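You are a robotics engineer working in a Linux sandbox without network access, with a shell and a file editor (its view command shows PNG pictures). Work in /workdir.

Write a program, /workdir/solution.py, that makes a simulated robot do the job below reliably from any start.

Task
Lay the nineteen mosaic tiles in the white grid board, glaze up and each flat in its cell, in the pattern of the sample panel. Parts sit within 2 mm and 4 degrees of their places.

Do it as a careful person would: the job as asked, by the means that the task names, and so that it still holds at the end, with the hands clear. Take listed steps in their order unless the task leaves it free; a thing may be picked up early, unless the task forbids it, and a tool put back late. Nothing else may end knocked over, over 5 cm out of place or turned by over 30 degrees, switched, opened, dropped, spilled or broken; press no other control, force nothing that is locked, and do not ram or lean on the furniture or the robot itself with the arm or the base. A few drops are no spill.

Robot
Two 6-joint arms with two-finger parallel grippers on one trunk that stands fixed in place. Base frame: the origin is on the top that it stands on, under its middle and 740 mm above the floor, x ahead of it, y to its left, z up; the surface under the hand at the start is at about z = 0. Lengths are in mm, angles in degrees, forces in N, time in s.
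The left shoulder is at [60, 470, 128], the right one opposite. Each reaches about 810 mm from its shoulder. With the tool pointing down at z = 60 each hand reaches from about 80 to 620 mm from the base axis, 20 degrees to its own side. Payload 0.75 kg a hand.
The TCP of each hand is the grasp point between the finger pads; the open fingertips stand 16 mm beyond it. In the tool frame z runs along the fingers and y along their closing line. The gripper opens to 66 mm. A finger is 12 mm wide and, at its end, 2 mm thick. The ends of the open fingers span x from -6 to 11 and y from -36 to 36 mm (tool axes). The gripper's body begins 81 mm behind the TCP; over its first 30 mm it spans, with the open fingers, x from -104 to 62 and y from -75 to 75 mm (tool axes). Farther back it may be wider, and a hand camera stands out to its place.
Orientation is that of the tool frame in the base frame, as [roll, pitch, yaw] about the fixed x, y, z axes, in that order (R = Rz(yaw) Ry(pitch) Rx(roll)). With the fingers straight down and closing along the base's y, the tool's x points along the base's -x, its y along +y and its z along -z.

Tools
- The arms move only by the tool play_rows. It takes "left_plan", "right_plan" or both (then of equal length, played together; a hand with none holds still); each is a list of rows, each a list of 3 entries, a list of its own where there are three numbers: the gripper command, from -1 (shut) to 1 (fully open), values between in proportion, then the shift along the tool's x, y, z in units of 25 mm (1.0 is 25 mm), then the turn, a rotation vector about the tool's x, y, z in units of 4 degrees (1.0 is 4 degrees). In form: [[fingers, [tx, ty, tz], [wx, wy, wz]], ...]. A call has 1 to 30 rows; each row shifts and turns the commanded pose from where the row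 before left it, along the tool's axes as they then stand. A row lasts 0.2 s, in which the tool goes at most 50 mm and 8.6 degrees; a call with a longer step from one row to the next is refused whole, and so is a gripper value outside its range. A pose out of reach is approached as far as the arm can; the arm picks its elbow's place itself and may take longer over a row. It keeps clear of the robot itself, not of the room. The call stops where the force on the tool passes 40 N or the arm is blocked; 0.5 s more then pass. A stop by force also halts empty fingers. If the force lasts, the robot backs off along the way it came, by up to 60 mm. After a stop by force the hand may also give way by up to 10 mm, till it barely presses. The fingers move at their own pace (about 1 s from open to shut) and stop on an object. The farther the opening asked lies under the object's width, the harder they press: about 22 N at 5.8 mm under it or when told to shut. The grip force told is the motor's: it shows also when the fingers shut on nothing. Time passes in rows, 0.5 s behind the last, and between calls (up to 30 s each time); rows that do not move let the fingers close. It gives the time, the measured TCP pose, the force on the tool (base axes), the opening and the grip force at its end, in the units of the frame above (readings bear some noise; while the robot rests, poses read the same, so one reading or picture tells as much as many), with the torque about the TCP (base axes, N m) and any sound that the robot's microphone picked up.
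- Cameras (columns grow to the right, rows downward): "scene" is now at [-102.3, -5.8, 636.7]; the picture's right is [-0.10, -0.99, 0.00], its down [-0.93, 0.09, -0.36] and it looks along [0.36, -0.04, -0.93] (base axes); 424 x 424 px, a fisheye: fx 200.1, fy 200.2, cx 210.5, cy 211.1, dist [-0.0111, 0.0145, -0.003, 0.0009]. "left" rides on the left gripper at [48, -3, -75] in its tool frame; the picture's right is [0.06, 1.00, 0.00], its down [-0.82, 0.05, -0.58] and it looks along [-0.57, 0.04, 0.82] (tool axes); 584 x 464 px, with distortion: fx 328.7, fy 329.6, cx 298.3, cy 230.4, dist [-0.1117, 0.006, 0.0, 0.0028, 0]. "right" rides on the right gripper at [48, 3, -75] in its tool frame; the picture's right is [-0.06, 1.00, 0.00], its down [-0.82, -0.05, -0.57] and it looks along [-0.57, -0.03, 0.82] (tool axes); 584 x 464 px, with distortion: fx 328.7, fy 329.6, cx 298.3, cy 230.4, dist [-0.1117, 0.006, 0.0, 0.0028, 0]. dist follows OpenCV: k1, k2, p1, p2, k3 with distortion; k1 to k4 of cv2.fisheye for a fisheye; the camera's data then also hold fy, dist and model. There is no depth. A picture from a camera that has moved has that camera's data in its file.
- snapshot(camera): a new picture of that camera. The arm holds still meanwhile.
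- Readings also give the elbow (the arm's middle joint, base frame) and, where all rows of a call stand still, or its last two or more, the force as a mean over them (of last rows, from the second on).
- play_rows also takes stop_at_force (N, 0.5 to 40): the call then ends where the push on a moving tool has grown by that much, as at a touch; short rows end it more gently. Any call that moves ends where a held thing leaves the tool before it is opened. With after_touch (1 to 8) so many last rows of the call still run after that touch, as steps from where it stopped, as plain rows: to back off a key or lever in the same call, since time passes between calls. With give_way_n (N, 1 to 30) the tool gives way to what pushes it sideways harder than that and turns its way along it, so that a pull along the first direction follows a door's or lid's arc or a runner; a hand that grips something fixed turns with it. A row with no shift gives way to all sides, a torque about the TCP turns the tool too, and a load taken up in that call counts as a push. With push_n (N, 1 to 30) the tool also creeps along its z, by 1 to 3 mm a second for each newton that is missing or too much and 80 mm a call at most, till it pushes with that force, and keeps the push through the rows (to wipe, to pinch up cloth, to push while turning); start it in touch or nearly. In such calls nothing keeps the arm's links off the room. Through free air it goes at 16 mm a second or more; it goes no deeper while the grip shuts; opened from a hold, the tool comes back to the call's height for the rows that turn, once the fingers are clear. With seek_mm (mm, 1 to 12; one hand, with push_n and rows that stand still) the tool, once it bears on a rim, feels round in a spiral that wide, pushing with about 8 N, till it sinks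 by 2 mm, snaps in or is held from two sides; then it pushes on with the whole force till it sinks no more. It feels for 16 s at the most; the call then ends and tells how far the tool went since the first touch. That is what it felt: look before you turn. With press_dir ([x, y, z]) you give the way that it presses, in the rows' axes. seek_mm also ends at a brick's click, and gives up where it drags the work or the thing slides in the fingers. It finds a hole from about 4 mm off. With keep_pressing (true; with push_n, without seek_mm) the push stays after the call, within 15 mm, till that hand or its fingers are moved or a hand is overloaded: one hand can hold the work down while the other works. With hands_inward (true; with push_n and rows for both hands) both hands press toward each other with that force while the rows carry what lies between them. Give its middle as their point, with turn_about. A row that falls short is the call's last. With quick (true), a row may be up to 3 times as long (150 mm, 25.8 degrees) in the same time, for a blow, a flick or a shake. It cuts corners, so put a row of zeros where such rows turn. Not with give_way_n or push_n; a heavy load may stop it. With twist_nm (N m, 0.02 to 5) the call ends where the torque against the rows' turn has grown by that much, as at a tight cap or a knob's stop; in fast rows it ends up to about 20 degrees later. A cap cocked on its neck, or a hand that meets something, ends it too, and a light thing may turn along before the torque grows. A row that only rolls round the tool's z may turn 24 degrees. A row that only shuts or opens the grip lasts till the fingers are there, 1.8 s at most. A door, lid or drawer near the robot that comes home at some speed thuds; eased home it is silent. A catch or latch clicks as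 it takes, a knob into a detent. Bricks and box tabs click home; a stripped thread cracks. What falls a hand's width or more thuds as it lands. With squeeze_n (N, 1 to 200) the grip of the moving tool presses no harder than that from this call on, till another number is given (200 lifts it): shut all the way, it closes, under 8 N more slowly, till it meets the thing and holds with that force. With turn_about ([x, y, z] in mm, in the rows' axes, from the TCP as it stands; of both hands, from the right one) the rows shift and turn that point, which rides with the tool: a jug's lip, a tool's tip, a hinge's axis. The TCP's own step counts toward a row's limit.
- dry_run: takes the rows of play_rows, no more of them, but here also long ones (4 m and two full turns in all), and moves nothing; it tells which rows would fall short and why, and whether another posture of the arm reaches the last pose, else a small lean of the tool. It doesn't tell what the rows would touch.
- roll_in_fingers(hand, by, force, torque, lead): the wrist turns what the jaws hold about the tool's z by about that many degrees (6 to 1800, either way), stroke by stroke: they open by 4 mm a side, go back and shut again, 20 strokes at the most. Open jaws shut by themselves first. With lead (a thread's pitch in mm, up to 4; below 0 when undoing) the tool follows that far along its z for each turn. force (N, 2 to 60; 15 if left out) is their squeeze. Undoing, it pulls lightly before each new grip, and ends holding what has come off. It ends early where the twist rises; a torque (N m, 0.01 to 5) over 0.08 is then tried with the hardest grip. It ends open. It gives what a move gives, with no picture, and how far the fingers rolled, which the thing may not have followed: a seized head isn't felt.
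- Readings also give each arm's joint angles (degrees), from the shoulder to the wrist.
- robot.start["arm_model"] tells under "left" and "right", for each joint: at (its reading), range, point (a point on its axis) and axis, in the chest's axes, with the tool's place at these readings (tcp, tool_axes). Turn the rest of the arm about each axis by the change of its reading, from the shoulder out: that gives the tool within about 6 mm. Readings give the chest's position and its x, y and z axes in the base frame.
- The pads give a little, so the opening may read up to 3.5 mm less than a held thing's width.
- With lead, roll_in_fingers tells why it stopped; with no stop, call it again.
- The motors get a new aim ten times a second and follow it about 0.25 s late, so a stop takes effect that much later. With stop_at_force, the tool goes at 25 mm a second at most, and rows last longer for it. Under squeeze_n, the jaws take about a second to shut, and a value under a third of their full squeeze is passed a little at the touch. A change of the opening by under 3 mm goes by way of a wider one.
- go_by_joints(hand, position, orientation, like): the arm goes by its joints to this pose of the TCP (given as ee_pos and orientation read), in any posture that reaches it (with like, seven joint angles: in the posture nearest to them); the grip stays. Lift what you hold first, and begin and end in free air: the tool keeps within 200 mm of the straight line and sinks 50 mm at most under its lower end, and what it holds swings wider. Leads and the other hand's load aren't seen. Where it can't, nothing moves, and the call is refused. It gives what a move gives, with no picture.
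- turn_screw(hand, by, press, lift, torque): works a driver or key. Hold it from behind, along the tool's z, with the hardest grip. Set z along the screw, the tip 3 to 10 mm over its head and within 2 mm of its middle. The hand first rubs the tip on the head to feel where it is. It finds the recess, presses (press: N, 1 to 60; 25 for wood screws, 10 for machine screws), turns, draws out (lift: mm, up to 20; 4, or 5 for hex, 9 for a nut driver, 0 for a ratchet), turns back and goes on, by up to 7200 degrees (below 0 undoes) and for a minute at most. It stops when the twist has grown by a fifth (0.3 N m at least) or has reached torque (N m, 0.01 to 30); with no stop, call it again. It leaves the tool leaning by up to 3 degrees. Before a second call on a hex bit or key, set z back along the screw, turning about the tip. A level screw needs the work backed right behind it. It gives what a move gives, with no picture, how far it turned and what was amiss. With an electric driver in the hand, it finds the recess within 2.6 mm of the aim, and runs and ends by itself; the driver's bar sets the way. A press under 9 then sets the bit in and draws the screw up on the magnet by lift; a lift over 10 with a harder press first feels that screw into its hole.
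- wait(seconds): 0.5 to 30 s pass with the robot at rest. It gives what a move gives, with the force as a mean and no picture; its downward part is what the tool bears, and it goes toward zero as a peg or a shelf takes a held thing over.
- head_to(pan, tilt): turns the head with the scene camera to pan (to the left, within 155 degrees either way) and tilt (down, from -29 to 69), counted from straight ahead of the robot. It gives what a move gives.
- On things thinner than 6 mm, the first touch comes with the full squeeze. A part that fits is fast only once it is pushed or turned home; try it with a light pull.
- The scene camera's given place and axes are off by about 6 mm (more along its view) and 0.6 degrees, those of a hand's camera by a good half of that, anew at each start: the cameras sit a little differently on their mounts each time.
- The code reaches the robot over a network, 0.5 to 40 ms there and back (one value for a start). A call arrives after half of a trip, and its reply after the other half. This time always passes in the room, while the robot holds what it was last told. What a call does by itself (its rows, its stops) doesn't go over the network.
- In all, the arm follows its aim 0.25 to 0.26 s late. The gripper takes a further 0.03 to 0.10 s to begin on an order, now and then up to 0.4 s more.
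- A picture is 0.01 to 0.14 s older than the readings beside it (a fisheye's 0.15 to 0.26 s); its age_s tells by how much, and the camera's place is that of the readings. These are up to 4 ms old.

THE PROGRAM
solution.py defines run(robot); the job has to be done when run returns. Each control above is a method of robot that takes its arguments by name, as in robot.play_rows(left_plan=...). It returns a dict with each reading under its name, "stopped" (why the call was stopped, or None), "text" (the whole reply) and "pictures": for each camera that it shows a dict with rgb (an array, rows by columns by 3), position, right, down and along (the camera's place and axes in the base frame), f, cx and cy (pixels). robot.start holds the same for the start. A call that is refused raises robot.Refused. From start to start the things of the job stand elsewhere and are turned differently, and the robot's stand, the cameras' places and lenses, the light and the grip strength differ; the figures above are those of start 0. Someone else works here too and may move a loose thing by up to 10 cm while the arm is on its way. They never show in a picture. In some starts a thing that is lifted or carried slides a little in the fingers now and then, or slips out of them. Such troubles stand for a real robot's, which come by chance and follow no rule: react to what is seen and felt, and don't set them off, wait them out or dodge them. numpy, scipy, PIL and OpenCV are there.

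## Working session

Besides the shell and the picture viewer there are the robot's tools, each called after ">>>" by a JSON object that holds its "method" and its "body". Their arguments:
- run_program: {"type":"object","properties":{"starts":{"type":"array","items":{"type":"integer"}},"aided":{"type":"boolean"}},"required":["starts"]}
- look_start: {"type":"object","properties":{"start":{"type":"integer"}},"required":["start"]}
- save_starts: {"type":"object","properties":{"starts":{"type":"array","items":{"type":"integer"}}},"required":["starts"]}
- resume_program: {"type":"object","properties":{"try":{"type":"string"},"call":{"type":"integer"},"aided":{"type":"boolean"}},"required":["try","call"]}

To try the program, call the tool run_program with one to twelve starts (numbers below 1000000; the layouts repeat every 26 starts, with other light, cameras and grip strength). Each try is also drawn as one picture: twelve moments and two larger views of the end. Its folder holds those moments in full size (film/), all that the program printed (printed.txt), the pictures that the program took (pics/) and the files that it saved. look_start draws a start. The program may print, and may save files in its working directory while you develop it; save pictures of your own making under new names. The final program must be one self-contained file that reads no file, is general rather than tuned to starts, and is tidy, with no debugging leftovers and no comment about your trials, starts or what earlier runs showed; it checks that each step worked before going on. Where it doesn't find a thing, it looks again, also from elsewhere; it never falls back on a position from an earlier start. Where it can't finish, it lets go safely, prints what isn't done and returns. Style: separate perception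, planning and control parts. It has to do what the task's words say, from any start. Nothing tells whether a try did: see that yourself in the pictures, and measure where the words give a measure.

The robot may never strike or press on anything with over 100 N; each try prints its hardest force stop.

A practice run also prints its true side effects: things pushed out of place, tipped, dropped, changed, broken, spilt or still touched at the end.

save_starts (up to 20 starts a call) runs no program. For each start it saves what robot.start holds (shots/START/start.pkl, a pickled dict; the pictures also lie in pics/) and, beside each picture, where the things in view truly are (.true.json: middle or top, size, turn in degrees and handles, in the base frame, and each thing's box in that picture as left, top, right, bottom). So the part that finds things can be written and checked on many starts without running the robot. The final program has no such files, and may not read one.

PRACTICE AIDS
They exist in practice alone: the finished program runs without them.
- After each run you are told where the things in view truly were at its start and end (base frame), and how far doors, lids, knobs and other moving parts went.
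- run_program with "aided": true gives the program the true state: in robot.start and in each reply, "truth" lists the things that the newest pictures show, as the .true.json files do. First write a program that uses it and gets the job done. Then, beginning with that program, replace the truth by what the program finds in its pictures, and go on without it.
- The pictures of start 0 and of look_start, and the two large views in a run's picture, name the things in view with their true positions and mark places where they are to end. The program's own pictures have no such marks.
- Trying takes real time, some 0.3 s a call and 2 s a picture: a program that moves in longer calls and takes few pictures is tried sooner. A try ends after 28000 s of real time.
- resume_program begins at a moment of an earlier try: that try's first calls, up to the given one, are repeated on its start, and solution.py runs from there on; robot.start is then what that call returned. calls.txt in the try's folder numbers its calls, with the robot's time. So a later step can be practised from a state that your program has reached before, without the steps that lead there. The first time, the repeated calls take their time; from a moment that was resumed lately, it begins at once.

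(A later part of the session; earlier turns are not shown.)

View /workdir/v/scenes0.png

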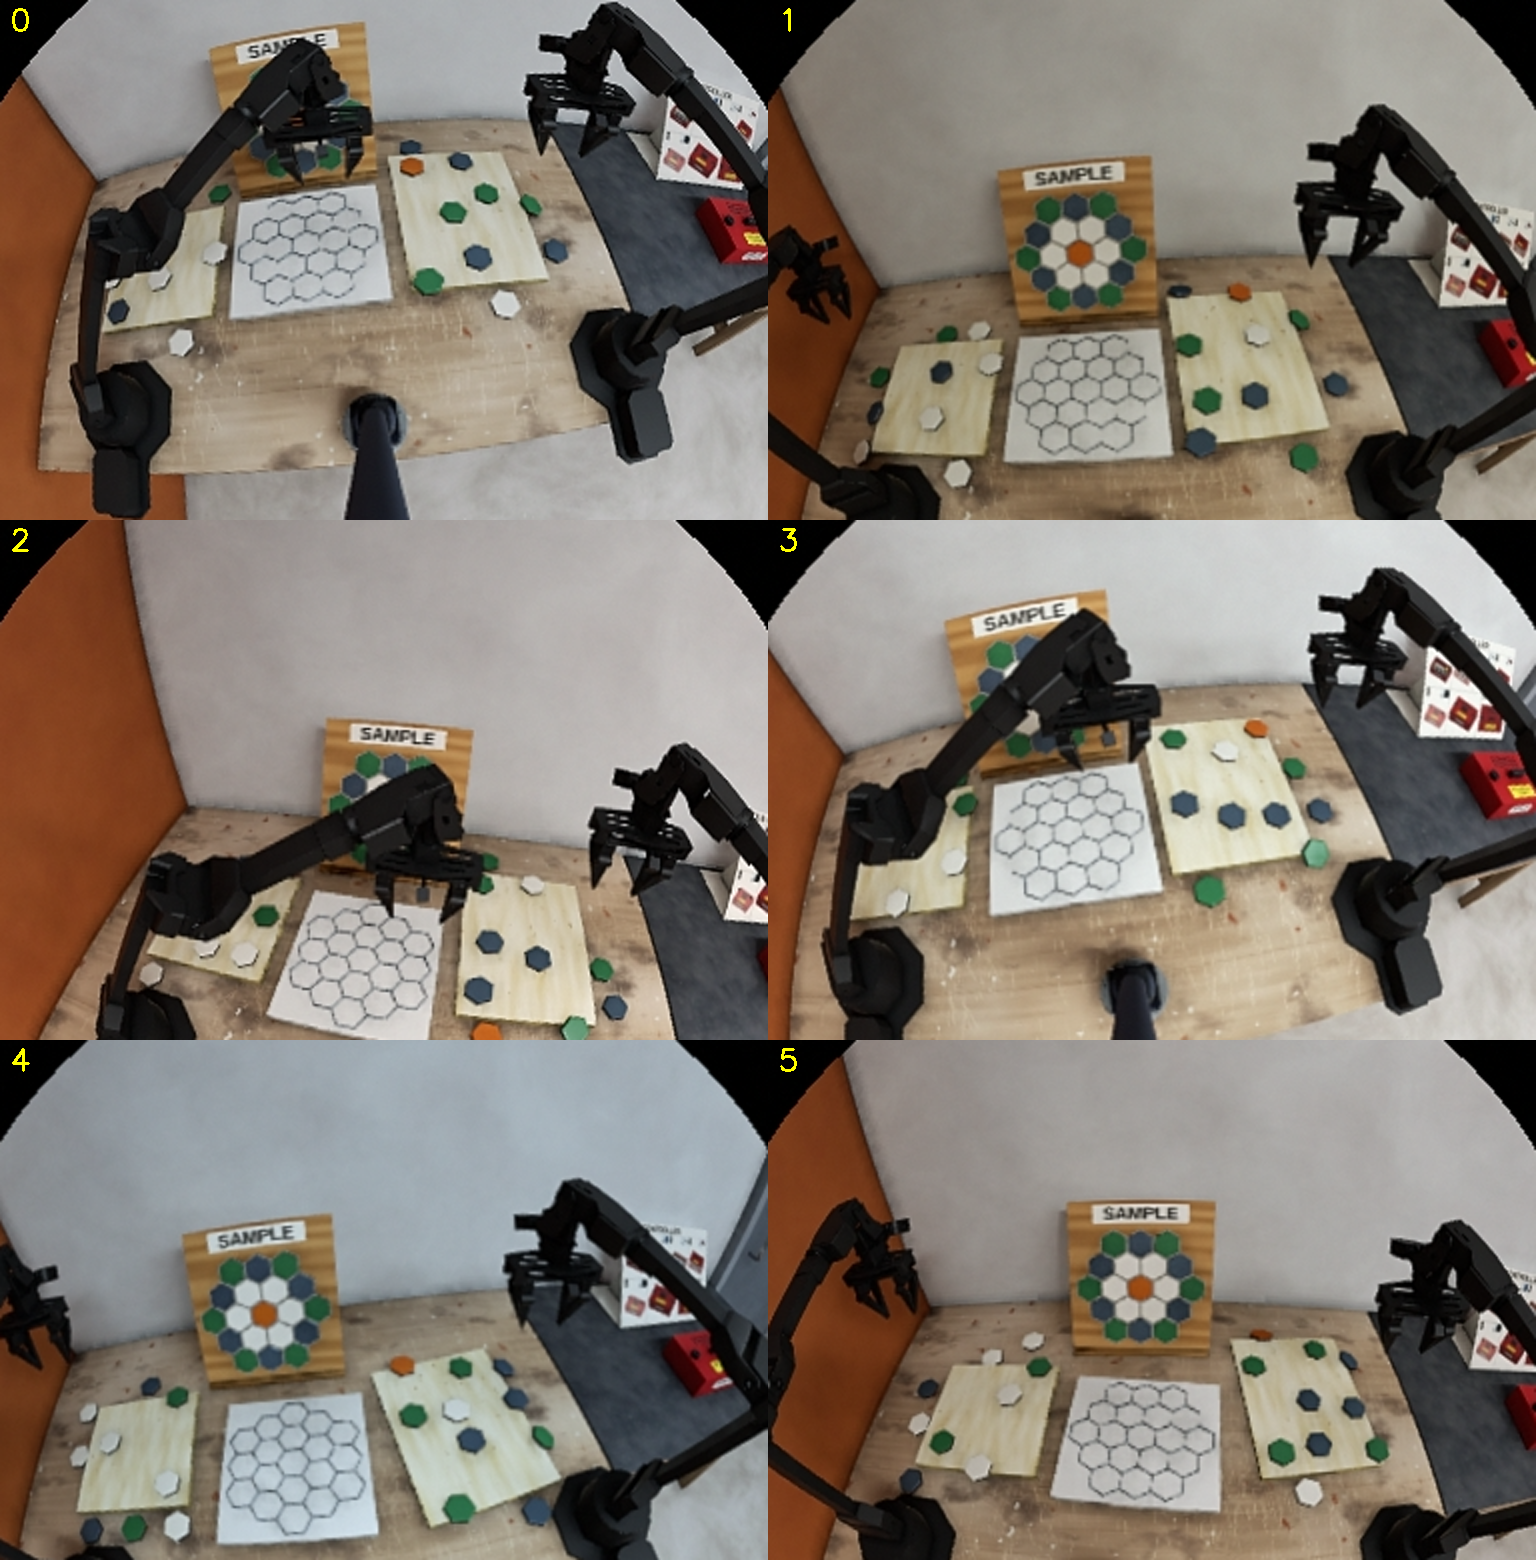

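View /workdir/v/scenes6.png

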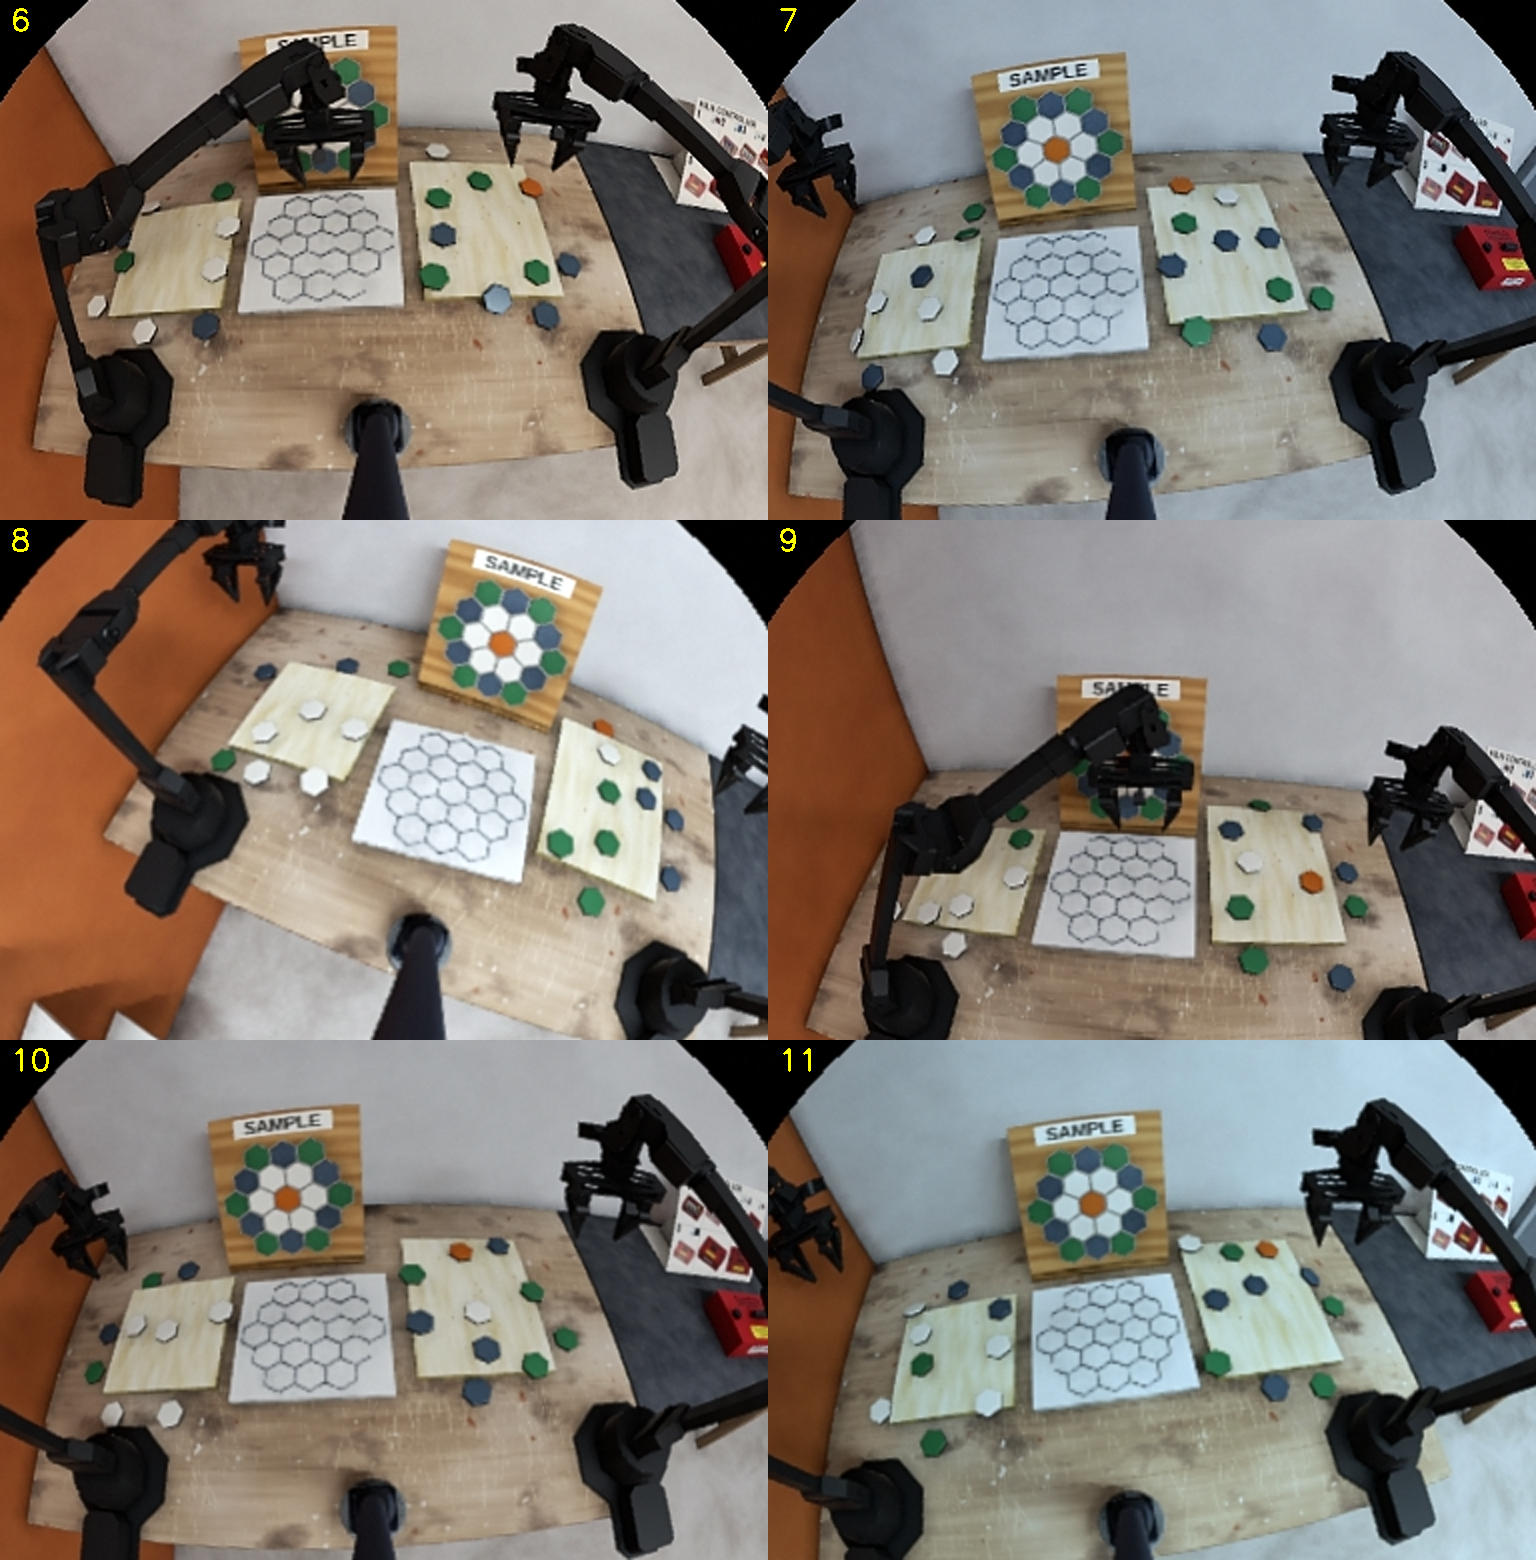

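View /workdir/v/scenes12.png

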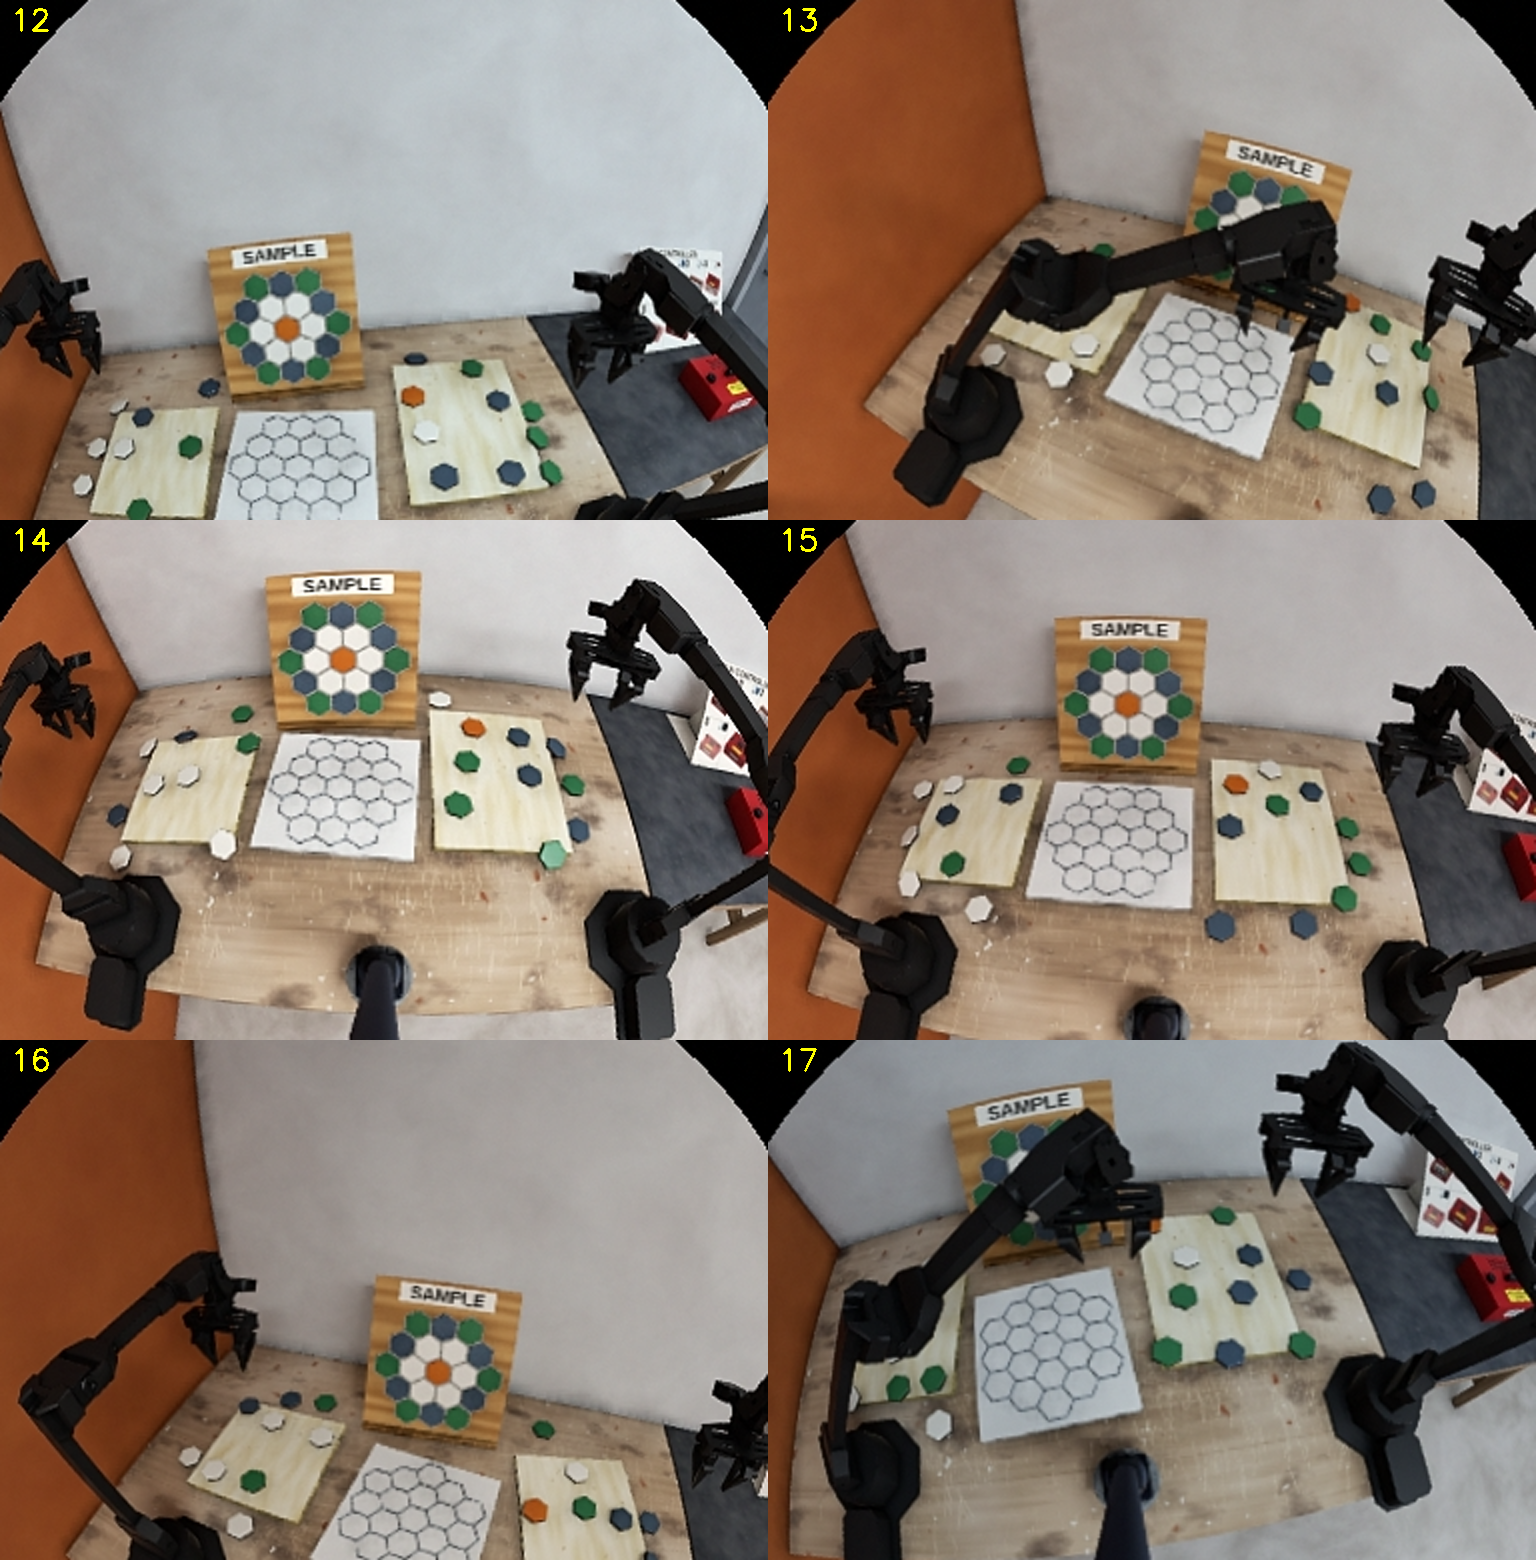

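View /workdir/v/scenes18.png

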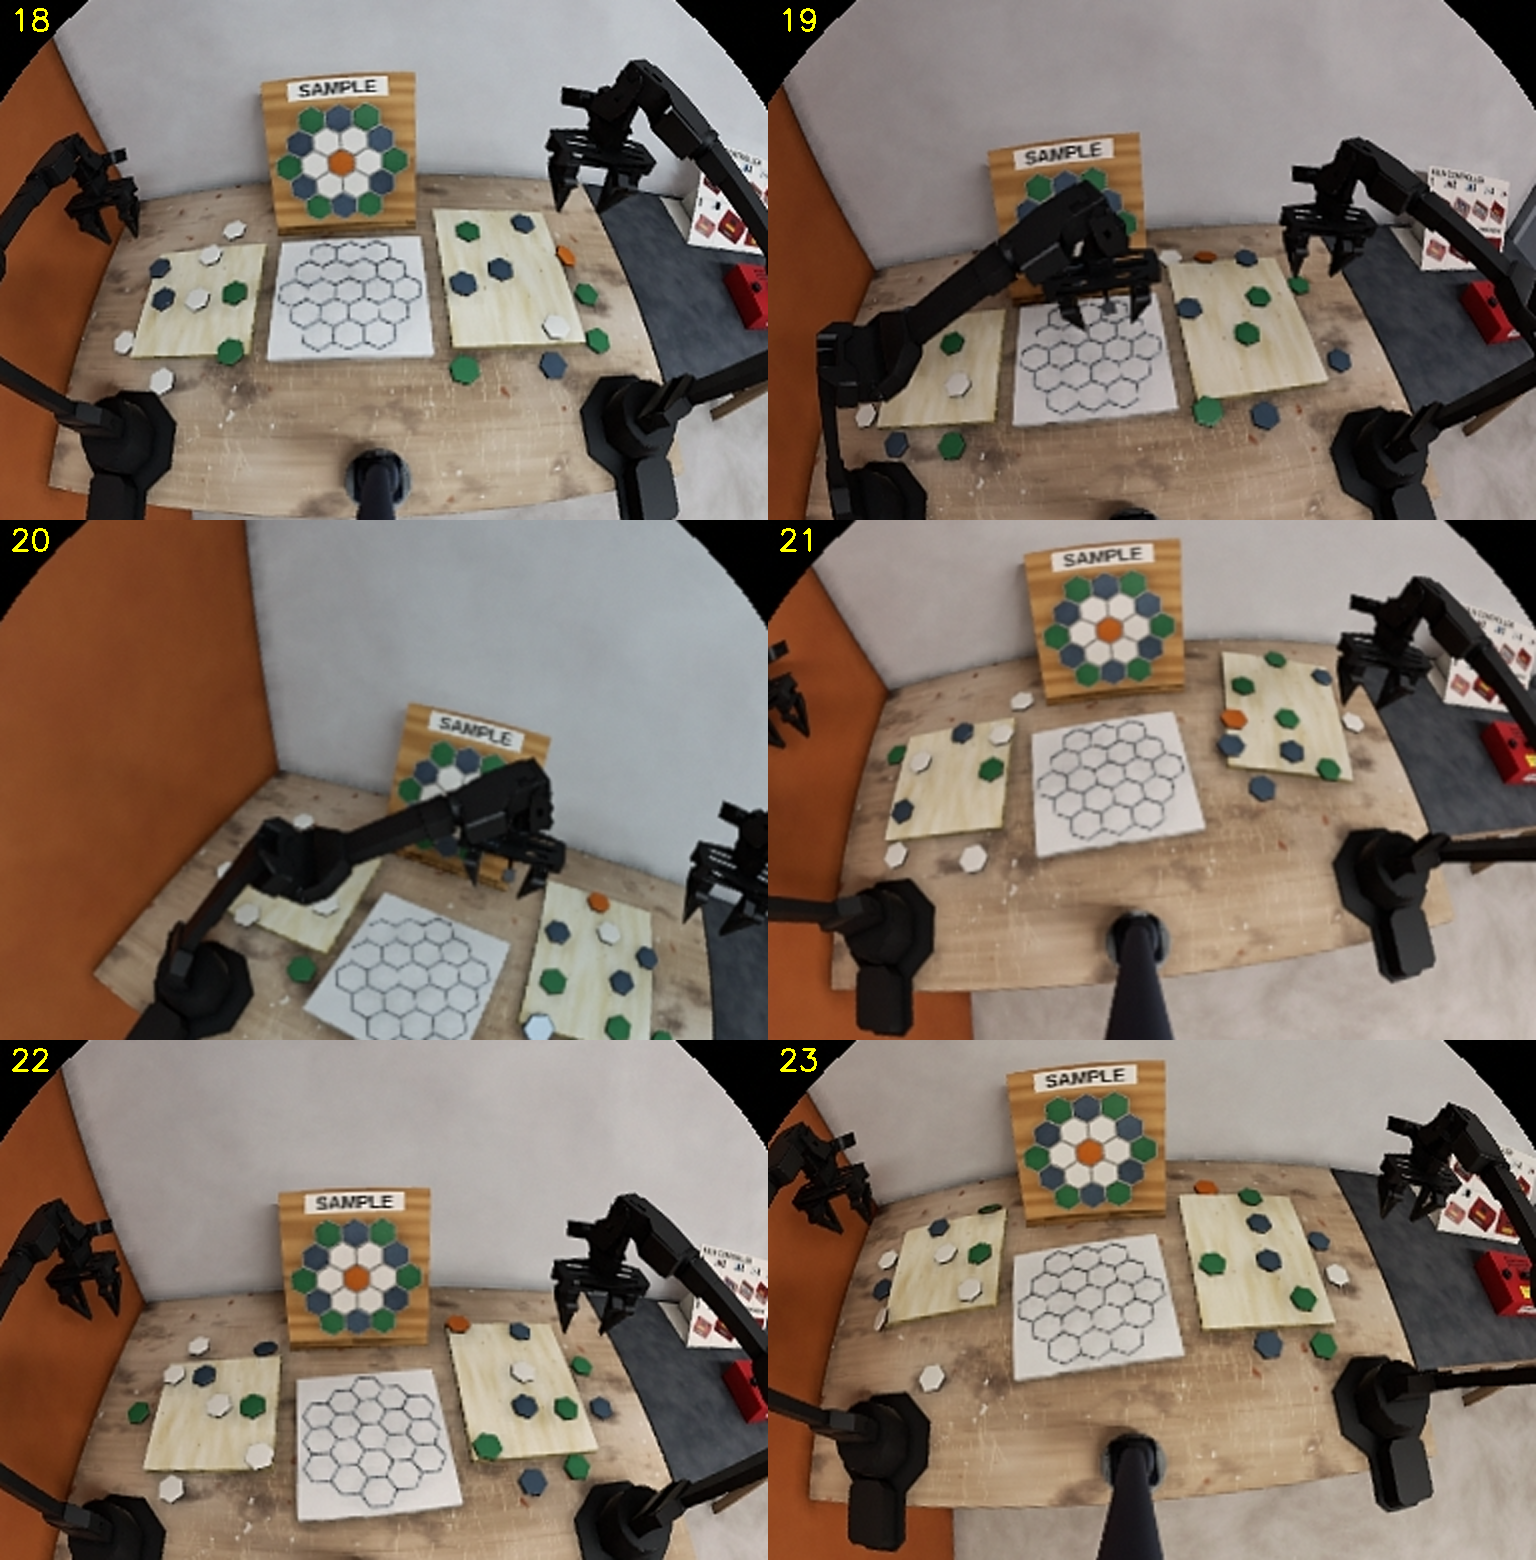

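```bash
cd /workdir; python3 -c "
import json,collections,pickle
names=collections.Counter()
for s in range(26):
    th={}
    for c in ('scene','left','right'):
        for t in json.load(open(f'shots/{s}/pics/000_{c}.true.json'))['things']:
            th[(t['name'],tuple(t['centre']))]=t
    for t in th.values(): names[(t['name'],tuple(t['size']))]+=1
    b=[t for t in th.values() if t['name']=='grid board'][0]
    tl=[t for t in th.values() if t['name']=='mosaic tile']
    st=pickle.load(open(f'shots/{s}/start.pkl','rb'))
    print(s,b['centre'],b['yaw'],len(tl),'tilts',[(t['tilt'],t['centre'][2]) for t in tl if t['tilt']], 'x',min(t['centre'][0] for t in tl),max(t['centre'][0] for t in tl),'y',min(t['centre'][1] for t in tl),max(t['centre'][1] for t in tl), st['arm_model']['left']['point'][0],st['chest position'],st['pictures']['left']['rgb'].shape,st['pictures']['left']['f'],st['pictures']['scene']['rgb'].shape)
print(names)
"
```

```text
0 [363.0, 96.0, 10.0] -90.0 15 tilts [(18, 14.0)] x 191.0 624.0 y -403.0 546.0 [60.0, 470.0, -48.0] [0.1, -0.1, 128.0] (464, 584, 3) 328.7 (424, 424, 3)
1 [313.0, 93.0, 10.0] -90.0 15 tilts [(20, 14.0), (20, 15.0), (20, 14.0), (17, 13.0)] x 142.0 561.0 y -407.0 577.0 [60.0, 470.0, -48.0] [-0.1, 0.1, 127.9] (464, 584, 3) 328.7 (424, 424, 3)
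2 [319.0, 104.0, 10.0] -2.0 15 tilts [(24, 15.0), (22, 14.0)] x 194.0 639.0 y -399.0 521.0 [60.0, 470.0, -48.0] [0.0, 0.1, 128.1] (464, 584, 3) 328.7 (424, 424, 3)
3 [303.0, 81.0, 10.0] 91.0 15 tilts [(30, 19.0)] x 152.0 506.0 y -413.0 426.0 [60.0, 470.0, -48.0] [-0.0, -0.2, 128.0] (464, 584, 3) 328.7 (424, 424, 3)
4 [295.0, 75.0, 10.0] 176.0 15 tilts [(23, 16.0), (18, 14.0)] x 149.0 555.0 y -411.0 594.0 [60.0, 470.0, -48.0] [0.2, 0.1, 128.1] (464, 584, 3) 328.7 (424, 424, 3)
5 [321.0, 35.0, 10.0] -94.0 15 tilts [(23, 15.0), (21, 15.0)] x 194.0 607.0 y -452.0 532.0 [60.0, 470.0, -48.0] [-0.1, -0.1, 128.1] (464, 584, 3) 328.7 (424, 424, 3)
6 [363.0, 96.0, 10.0] -90.0 15 tilts [(21, 14.0)] x 198.0 639.0 y -398.0 603.0 [60.0, 470.0, -48.0] [0.1, -0.1, 128.1] (464, 584, 3) 328.7 (424, 424, 3)
7 [337.0, 96.0, 10.0] -92.0 15 tilts [(19, 14.0), (27, 16.0)] x 193.0 593.0 y -406.0 562.0 [60.0, 470.0, -48.0] [0.1, -0.0, 127.8] (464, 584, 3) 328.7 (424, 424, 3)
8 [288.0, 37.0, 10.0] 97.0 15 tilts [(19, 14.0)] x 186.0 621.0 y -455.0 551.0 [60.0, 470.0, -48.0] [0.1, 0.2, 128.1] (464, 584, 3) 328.7 (424, 424, 3)
9 [363.0, 96.0, 10.0] -90.0 15 tilts [] x 188.0 574.0 y -403.0 601.0 [60.0, 470.0, -48.0] [-0.0, -0.0, 127.8] (464, 584, 3) 328.7 (424, 424, 3)
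10 [344.0, 102.0, 10.0] -90.0 15 tilts [] x 186.0 563.0 y -411.0 603.0 [60.0, 470.0, -48.0] [-0.0, -0.1, 128.0] (464, 584, 3) 328.7 (424, 424, 3)
11 [363.0, -4.0, 10.0] -90.0 15 tilts [(24, 16.0), (21, 15.0)] x 191.0 587.0 y -505.0 487.0 [60.0, 470.0, -48.0] [0.0, -0.0, 128.2] (464, 584, 3) 328.7 (424, 424, 3)
12 [333.0, 99.0, 10.0] -95.0 15 tilts [(19, 14.0), (22, 16.0), (19, 13.0), (22, 15.0)] x 192.0 601.0 y -411.0 600.0 [60.0, 470.0, -48.0] [-0.0, 0.1, 128.1] (464, 584, 3) 328.7 (424, 424, 3)
13 [336.0, 93.0, 10.0] -92.0 15 tilts [(23, 16.0), (16, 13.0)] x 191.0 627.0 y -391.0 506.0 [60.0, 470.0, -48.0] [-0.1, 0.1, 127.9] (464, 584, 3) 328.7 (424, 424, 3)
14 [359.0, 89.0, 10.0] -93.0 15 tilts [(28, 17.0), (24, 16.0), (18, 14.0), (27, 18.0), (16, 13.0)] x 199.0 637.0 y -389.0 578.0 [60.0, 470.0, -48.0] [0.0, 0.1, 127.8] (464, 584, 3) 328.7 (424, 424, 3)
15 [357.0, 101.0, 10.0] -91.0 15 tilts [(23, 15.0), (21, 15.0)] x 186.0 565.0 y -405.0 601.0 [60.0, 470.0, -48.0] [-0.1, -0.1, 127.9] (464, 584, 3) 328.7 (424, 424, 3)
16 [308.0, 77.0, 10.0] -6.0 15 tilts [(22, 16.0)] x 188.0 567.0 y -429.0 593.0 [60.0, 470.0, -48.0] [-0.1, 0.1, 128.2] (464, 584, 3) 328.7 (424, 424, 3)
17 [257.0, 111.0, 10.0] 4.0 14 tilts [] x 139.0 531.0 y -402.0 544.0 [60.0, 470.0, -48.0] [-0.1, -0.0, 128.0] (464, 584, 3) 328.7 (424, 424, 3)
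18 [363.0, 46.0, 10.0] -90.0 15 tilts [(18, 14.0)] x 184.0 565.0 y -455.0 536.0 [60.0, 470.0, -48.0] [0.0, 0.0, 128.0] (464, 584, 3) 328.7 (424, 424, 3)
19 [363.0, 46.0, 10.0] -90.0 15 tilts [(21, 15.0), (17, 13.0)] x 189.0 620.0 y -461.0 547.0 [60.0, 470.0, -48.0] [0.1, 0.1, 128.0] (464, 584, 3) 328.7 (424, 424, 3)
20 [253.0, 114.0, 10.0] 175.0 15 tilts [(31, 19.0)] x 187.0 565.0 y -400.0 525.0 [60.0, 470.0, -48.0] [0.0, -0.0, 127.9] (464, 584, 3) 328.7 (424, 424, 3)
21 [322.0, 20.0, 10.0] -86.0 15 tilts [] x 186.0 575.0 y -545.0 528.0 [60.0, 470.0, -48.0] [-0.2, 0.0, 128.1] (464, 584, 3) 328.7 (424, 424, 3)
22 [292.0, -10.0, 10.0] -176.0 15 tilts [(18, 13.0)] x 185.0 581.0 y -513.0 502.0 [60.0, 470.0, -48.0] [-0.2, -0.1, 127.8] (464, 584, 3) 328.7 (424, 424, 3)
23 [317.0, 60.0, 10.0] -85.0 15 tilts [(30, 18.0), (28, 17.0)] x 187.0 623.0 y -460.0 566.0 [60.0, 470.0, -48.0] [0.0, 0.0, 128.2] (464, 584, 3) 328.7 (424, 424, 3)
24 [345.0, 100.0, 10.0] -90.0 15 tilts [(18, 14.0), (21, 14.0)] x 188.0 577.0 y -323.0 587.0 [60.0, 470.0, -48.0] [-0.0, 0.2, 127.9] (464, 584, 3) 328.7 (424, 424, 3)
25 [344.0, 89.0, 10.0] -90.0 15 tilts [(33, 18.0), (29, 18.0), (17, 13.0)] x 183.0 570.0 y -458.0 597.0 [60.0, 470.0, -48.0] [0.1, -0.1, 127.8] (464, 584, 3) 328.7 (424, 424, 3)
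Counter({('mosaic tile', (51.0, 59.0, 10.0)): 389, ('grid board', (300.0, 280.0, 21.0)): 26, ('firing batt', (270.0, 355.0, 15.0)): 1})
```

```bash
cd /workdir; mkdir -p dev; cat > dev/base0.py <<'EOF'
import numpy as np, cv2, pickle, time
from scipy.spatial.transform import Rotation as Rot
LOG=[]
def Rrpy(o): return Rot.from_euler('xyz',o,degrees=True).as_matrix()
def down(yaw=0,pitch=0):
    return Rot.from_euler('z',yaw,degrees=True).as_matrix()@np.diag([-1.,1,-1])@Rot.from_euler('y',pitch,degrees=True).as_matrix()
class X:
    def __init__(s,robot):
        s.r=robot; s.last=robot.start; s.g={'left':1,'right':1}
        s.cmd={h:s.pose(h) for h in ('left','right')}
        LOG.append(('start',robot.start))
    def pose(s,h): return np.array(s.last[h+'_ee_pos'],float),Rrpy(s.last[h+'_orientation'])
    def rows(s,h,p,R,step=30,rstep=7,g=None,frm=None):
        p0,R0=frm or s.cmd[h]
        if g is not None: s.g[h]=g
        rv=Rot.from_matrix(R0.T@R).as_rotvec()
        n=int(max(1,np.ceil(np.linalg.norm(p-p0)/step),np.ceil(np.degrees(np.linalg.norm(rv))/rstep)))
        out=[];Rc=R0
        for i in range(n):
            out.append([s.g[h],(Rc.T@(p-p0)/n/25).tolist(),(np.degrees(rv)/n/4).tolist()])
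            Rc=Rc@Rot.from_rotvec(rv/n).as_matrix()
        return out
    def play(s,h,rows,tag='',**k):
        t=time.time()
        s.last=s.r.play_rows(**{h+'_plan':rows},**k); LOG.append((tag,s.last))
        return s.last
    def go(s,h,p,R,tag='',hold=0,step=30,g=None,frommeas=False,**k):
        p=np.array(p,float)
        rows=s.rows(h,p,R,step=step,g=g,frm=s.pose(h) if frommeas else None)+[[s.g[h],[0,0,0],[0,0,0]]]*hold
        for i in range(0,len(rows),30): s.play(h,rows[i:i+30],tag,**k)
        s.cmd[h]=(p,R)
        pm,Rm=s.pose(h)
        print(tag,'t',s.last['t'],'err',np.round(pm-p,1),np.round(Rot.from_matrix(Rm@R.T).as_rotvec(degrees=True),1),'F',s.last[h+'_wrist_force'],'w',s.last[h+'_gripper_width'],s.last['stopped'],list(s.last.get('pictures',{})))
    def snap(s,c,tag=''):
        r=s.r.snapshot(camera=c); LOG.append(('snap '+tag,r)); return r
def dump(): pickle.dump(LOG,open('log.pkl','wb'))
EOF
cat dev/base0.py > solution.py; cat >> solution.py <<'EOF'
def run(robot):
    x=X(robot)
    print([a for a in dir(robot) if not a.startswith('_')])
    print(robot.start.get('truth') and robot.start['truth'][:2])
    t=time.time()
    x.go('left',[330,110,160],down(0),'a')
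    print(x.last['text']); print(time.time()-t, list(x.last.keys()))
    for i in range(3): x.go('left',[330,110,160],down(0),'zero')
    r=x.snap('left'); print(r['text'], list(r.keys()))
    for z in (120,90,70):
        x.go('left',[330,110,z],down(0),'z%d'%z); x.snap('left')
    for i in range(8):
        x.go('left',[331+i,110,70],down(0),'dx')
    for i in range(8):
        x.go('left',[337-i,110,70],down(0),'-dx')
    x.snap('left')
    x.go('left',[330,110,90],down(0,25),'pitch'); x.snap('left')
    x.go('left',[330,110,90],down(0,-25),'pitch'); x.snap('left')
    x.go('left',[330,110,90],down(0,0),'g',g=0.55,hold=5); x.snap('left')
    x.go('left',[330,110,90],down(0,0),'g',g=-1,hold=5); x.snap('left')
    x.go('left',[372,287,100],down(0,0),'tile',g=1); x.snap('left')
    x.go('left',[372,287,70],down(0,0),'tile',g=1); x.snap('left')
    x.go('left',[191,350,120],down(0,0),'tile',g=1); x.snap('left')
    x.go('right',[290,-226,80],down(0,0),'tile',g=1); x.snap('right')
    x.go('right',[419,-381,80],down(0,0),'tile',g=1); x.snap('right')
    x.snap('scene')
    print(robot.dry_run(right_plan=x.rows('right',np.array([363,96,60.]),down(0),step=200))['text'])
    dump()
EOF
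```

```text
(no output)
```

>>> {"method": "run_program", "body": {"starts": [0], "aided": true}}

```text
start 0: the program ran to its end; ended at 35 s after 48 calls; force stops 0; side effects: none; picture: runs/004_start0/film.png
truly, at the start (base frame, mm): grid board middle [363.0, 96.0, 10.0], turned -90.0 degrees; mosaic tile middle [450.0, -285.0, 20.0], turned 26.0 degrees; mosaic tile middle [274.0, 511.0, 20.0], turned -168.0 degrees; mosaic tile middle [556.0, 303.0, 5.0], turned -69.0 degrees; mosaic tile middle [554.0, -252.0, 20.0], turned -143.0 degrees; mosaic tile middle [336.0, 413.0, 20.0], turned 125.0 degrees; mosaic tile middle [372.0, 287.0, 20.0], turned -94.0 degrees; mosaic tile middle [290.0, -226.0, 20.0], turned -149.0 degrees; mosaic tile middle [419.0, -381.0, 14.0], turned -134.0 degrees; mosaic tile middle [544.0, -139.0, 20.0], turned -98.0 degrees; mosaic tile middle [191.0, 350.0, 5.0], turned -136.0 degrees; mosaic tile middle [247.0, -123.0, 20.0], turned -176.0 degrees; mosaic tile middle [624.0, -150.0, 5.0], turned -161.0 degrees; mosaic tile middle [193.0, -259.0, 5.0], turned -139.0 degrees; mosaic tile middle [363.0, 546.0, 20.0], turned 60.0 degrees; mosaic tile middle [303.0, -403.0, 5.0], turned -36.0 degrees
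truly, at the end (base frame, mm): grid board middle [363.0, 96.0, 10.0], turned -90.0 degrees; mosaic tile middle [450.0, -285.0, 20.0], turned 26.0 degrees; mosaic tile middle [274.0, 511.0, 20.0], turned -168.0 degrees; mosaic tile middle [556.0, 303.0, 5.0], turned -69.0 degrees; mosaic tile middle [554.0, -252.0, 20.0], turned -143.0 degrees; mosaic tile middle [336.0, 413.0, 20.0], turned 125.0 degrees; mosaic tile middle [372.0, 287.0, 20.0], turned -94.0 degrees; mosaic tile middle [290.0, -226.0, 20.0], turned -149.0 degrees; mosaic tile middle [419.0, -381.0, 14.0], turned -134.0 degrees; mosaic tile middle [543.0, 554.0, 5.0], turned 43.0 degrees; mosaic tile middle [544.0, -139.0, 20.0], turned -98.0 degrees; mosaic tile middle [191.0, 350.0, 5.0], turned -136.0 degrees; mosaic tile middle [247.0, -123.0, 20.0], turned -176.0 degrees; mosaic tile middle [624.0, -150.0, 5.0], turned -161.0 degrees; mosaic tile middle [193.0, -259.0, 5.0], turned -139.0 degrees; mosaic tile middle [363.0, 546.0, 20.0], turned 60.0 degrees
 -0.1] F [4.2, -7.1, 3.9] w 65.8 None []
z90 t 5.3 err [ 0.2 -1.3 10.2] [-0.9 -0.7 -0.1] F [1.6, -2.7, 6.3] w 65.8 None []
z70 t 6.0 err [ 0.2 -1.9 10.1] [-0.9 -0.7 -0.1] F [1.0, -2.4, 5.0] w 65.8 None []
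dx t 6.8 err [-0.1 -1.3  8.2] [-0.8 -0.6 -0.1] F [-1.9, 0.9, 4.0] w 65.8 None []
dx t 7.5 err [-0.2 -0.6  7.4] [-0.7 -0.5 -0.1] F [-2.6, 2.1, 3.1] w 65.8 None []
dx t 8.2 err [-0.5  0.1  6.6] [-0.6 -0.5 -0.1] F [-4.3, 6.1, 1.5] w 65.8 None []
dx t 8.9 err [-1.7  0.1  5.9] [-0.5 -0.4 -0.1] F [-8.2, 8.6, -0.7] w 65.8 None []
dx t 9.6 err [-1.9  0.6  5.3] [-0.5 -0.4 -0.1] F [-9.5, 12.5, -2.1] w 65.8 None []
dx t 10.3 err [-1.7  0.7  5.7] [-0.5 -0.4 -0.1] F [-9.8, 11.8, -1.9] w 65.8 None []
dx t 11.1 err [-1.9  1.4  5.1] [-0.5 -0.4 -0.1] F [-9.6, 12.3, -1.8] w 65.8 None []
dx t 11.8 err [-1.9  1.   5.1] [-0.5 -0.4 -0.1] F [-9.5, 11.5, -1.7] w 65.8 None []
-dx t 12.5 err [-0.1  1.   5.3] [-0.5 -0.4 -0.1] F [-10.2, 13.0, -2.0] w 65.8 None []
-dx t 13.2 err [0.9 0.9 5.4] [-0.5 -0.4 -0.1] F [-2.8, 5.8, 1.7] w 65.8 None []
-dx t 13.9 err [1.7 0.7 5.3] [-0.5 -0.4 -0.2] F [-0.4, 0.8, 2.6] w 65.8 None []
-dx t 14.7 err [ 1.4 -0.2  5.2] [-0.5 -0.4 -0.2] F [2.6, -2.7, 2.8] w 65.8 None []
-dx t 15.4 err [1.7 0.1 4.3] [-0.5 -0.3 -0.2] F [5.4, -4.7, 3.3] w 65.8 None []
-dx t 16.1 err [2.1 0.1 3.9] [-0.4 -0.3 -0.1] F [5.1, -5.3, 3.9] w 65.8 None []
-dx t 16.8 err [2.3 0.2 3.3] [-0.3 -0.2 -0.1] F [4.7, -6.3, 3.5] w 65.8 None []
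-dx t 17.5 err [2.2 0.4 2. ] [-0.2 -0.1 -0.2] F [6.0, -7.0, 3.6] w 65.8 None []
pitch t 18.9 err [-0.9  0.6  4.2] [-0.5 -0.8  0.2] F [-12.9, 12.8, -1.3] w 65.8 None []
pitch t 21.0 err [ 0.7  0.6 -7.1] [0.7 0.9 0.4] F [8.2, -13.4, -1.9] w 65.8 None []
g t 23.4 err [-1.4  0.5  5.6] [-0.6 -0.6  0.1] F [-8.9, 11.6, -2.9] w 50.9 None []
g t 25.8 err [-1.2  0.4  5.3] [-0.7 -0.5  0.1] F [-6.3, 9.7, -0.8] w 0.0 None []
tile t 27.7 err [-0.7 -2.2 -4.9] [-0.2  1.1  0.2] F [12.5, -7.8, -0.7] w 65.9 None []
tile t 28.5 err [ 0.6 -1.9  8. ] [-1.2 -0.5  0.2] F [1.7, -1.4, 5.8] w 65.9 None []
tile t 30.4 err [ 2.4 -1.6 -0.7] [-1.1 -0.1  0.3] F [7.9, -5.8, 1.2] w 65.9 None []
tile t 32.6 err [2.2 0.7 5.3] [ 0.3 -0.3 -0.2] F [1.8, 0.6, 5.5] w 66.0 None []
tile t 34.5 err [-3.2  2.6  0.2] [ 0.1 -0.1  0. ] F [-12.4, -3.3, -3.4] w 66.0 None []
right hand would fall short: row 3 (row 3: the arm is stretched; short by 65.0 mm and 0.0 degrees; no clear posture reaches the last pose from here; it does with the tool turned by [21.0, -21.0, 0.0] degrees about the base axes)
```

```bash
cd /workdir; ls runs/004_start0 runs/004_start0/*/; head -c 3500 runs/004_start0/printed.txt; head -5 runs/004_start0/calls.txt
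```

```text
runs/004_start0:
calls.txt
film
film.png
log.pkl
pics
printed.txt
solution.py

runs/004_start0/film/:
00_0s.png
01_5s.png
02_5s.png
03_10s.png
04_15s.png
05_21s.png
06_21s.png
07_28s.png
08_35s.png
09_35s.png
10_35s.png
11_35s.png

runs/004_start0/pics/:
000_left.json
000_left.png
000_right.json
000_right.png
000_scene.json
000_scene.png
005_left.json
005_left.png
007_left.json
007_left.png
010_left.json
010_left.png
012_left.json
012_left.png
031_left.json
031_left.png
033_left.json
033_left.png
036_left.json
036_left.png
038_left.json
038_left.png
040_left.json
040_left.png
043_left.json
043_left.png
045_left.json
045_left.png
047_left.json
047_left.png
049_right.json
049_right.png
052_right.json
052_right.png
053_scene.json
053_scene.png
['Refused', 'start']
[{'name': 'grid board', 'centre': [363.0, 96.0, 10.0], 'size': [300.0, 280.0, 21.0], 'yaw': -90.0, 'tilt': 0, 'foot_top_z': [0.0, 21.0]}, {'name': 'mosaic tile', 'centre': [450.0, -285.0, 20.0], 'size': [51.0, 59.0, 10.0], 'yaw': 26.0, 'tilt': 0, 'foot_top_z': [15.0, 26.0]}]
a t 1.4 err [-0.3 -2.  -7.2] [ 0.9  0.6 -0.1] F [10.9, -15.3, 2.3] w 65.8 None []
t: 1.4
left_ee_pos: [329.7, 108.0, 152.8]
left_orientation: [179.1, -0.6, 179.9]
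left_wrist_force: [10.9, -15.3, 2.3]
left_wrist_torque: [0.26, 0.07, 0.0]
left_gripper_width: 65.8
left_gripper_force: 0.0
left_joint angles: [53.3, 19.8, 0.0, 77.4, 0.0, 83.8, 53.2]
left_elbow: [154.3, 342.9, 390.0]
right_ee_pos: [292.3, -299.9, 304.1]
right_orientation: [-179.7, -0.3, -180.0]
right_wrist_force: [-0.2, -2.1, -0.3]
right_wrist_torque: [0.06, -0.09, 0.03]
right_gripper_width: 66.0
right_gripper_force: 0.1
right_joint angles: [36.2, -11.6, 0.0, 88.2, 0.0, 104.0, 36.2]
right_elbow: [58.2, -472.2, 434.0]
left joints allow a turn about the tool's z of: [220.0, -120.0]
chest position: [0.1, -0.1, 128.0]
chest axes: [[1.0, 0.0, 0.0], [0.0, 1.0, 0.0], [0.0, 0.0, 1.0]]
head pan, tilt: [-5.8, 68.8]
0.5955970287322998 ['stopped', 'text', 't', 'left_ee_pos', 'left_orientation', 'left_wrist_force', 'left_wrist_torque', 'left_gripper_width', 'left_gripper_force', 'left_joint angles', 'left_elbow', 'right_ee_pos', 'right_orientation', 'right_wrist_force', 'right_wrist_torque', 'right_gripper_width', 'right_gripper_force', 'right_joint angles', 'right_elbow', "left joints allow a turn about the tool's z of", 'chest position', 'chest axes', 'head pan, tilt', 'truth', 'pictures']
zero t 2.1 err [-0.5 -1.7 -8.6] [ 0.8  0.6 -0.1] F [11.1, -16.2, 3.4] w 65.8 None []
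zero t 2.8 err [-0.5 -1.6 -8.5] [ 0.8  0.6 -0.1] F [9.9, -14.2, 2.7] w 65.8 None []
zero t 3.5 err [-0.6 -1.5 -8.5] [ 0.8  0.6 -0.1] F [10.2, -14.2, 2.8] w 65.8 None []
taken ['stopped', 'text', 'taken', 'truth', 'pictures']
z120 t 4.5 err [-0.6 -0.5  3.4] [-0.2 -0.2 -0.1] F [4.2, -7.1, 3.9] w 65.8 None []
z90 t 5.3 err [ 0.2 -1.3 10.2] [-0.9 -0.7 -0.1] F [1.6, -2.7, 6.3] w 65.8 None []
z70 t 6.0 err [ 0.2 -1.9 10.1] [-0.9 -0.7 -0.1] F [1.0, -2.4, 5.0] w 65.8 None []
dx t 6.8 err [-0.1 -1.3  8.2] [-0.8 -0.6 -0.1] F [-1.9, 0.9, 4.0] w 65.8 None []
dx t 7.5 err [-0.2 -0.6  7.4] [-0.7 -0.5 -0.1] F [-2.6, 2.1, 3.1] w 65.8 None []
dx t 8.2 err [-0.5  0.1  6.6] [-0.6 -0.5 -0.1] F [-4.3, 6.1, 1.5] w 65.8 None []
dx t 8.9 err [-1.7  0.1  5.9] [-0.5 -0.4 -0.1] F [-8.2, 8.6, -0.7] w 65.8 None []
dx t 9.6 err [-1.9  0.6  5.3] [-0.5 -0.4 -0.1] F [-9.5, 12.5, -2.1] w 65.8 None []
dx t 10.3 err [-1.7  0.7  5.7] [-0.5 -0.4 -0.1] F [-9.8, 11.8, -1.9] w 65.8 None []
dx t 11.1 err [-1.9  1.4  5.1] [-0.5 -0.4 -0.1] F [-9.6, 12.3, -1.8] w 65.8 None []
dx t 11.8 err [-1.9  1.   5.1] [-0.5 -0.4 -0.1] F [-9.5, 11.5, -1.7] w 65.8 None []
-dx t 12.5 err [-0.1  1.   5.3] [-0.5 -0.4 -0.1] F [-10.2, 13.0, -2.0] w 65.8 None []
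-dx t 13.2 err [0.9 0.9 5.4] [-0.5 -0.4 -0.1] F [-2.8, 5.8, 1.7] w 65.8 None []
-dx t 13.9 err [1.7 0.7 5.3] [-0.5 -0.4 -0.2] F [-0.4, 0.8, 2.6] w 65.8 None []
-dx t 14.7 err [ 1.4 -0.2  5.2] [-0.5 -0.4 -0.2] F [2.6, -2.7, 2.8] w 65.8 None []
-dx t 15.4 err [1.7 0.1 4.3] [-0.5 -0.3 -0.2] F [5.4, -4.7, 3.3] w 65.8 None []
-dx t 16.1 err [2.1 0.1 3.9] [-0.4 -0.3 -0.1] F [5.1, -5.3, 3.9] w 65.8 None []
-dx t 16.8 err [2.3 0.2 3.3] [-0.3 -0.2 -0.1] F [4.7, -6.3, 3.5] w 65.8 None []
-dx t 17.5 err [2.2 0.4 2. ] [-0.2 -0.1 -0.2] F [6.0, -71 1.4 s play_rows
2 2.1 s play_rows
3 2.8 s play_rows
4 3.5 s play_rows
5 3.6 s snapshot
```

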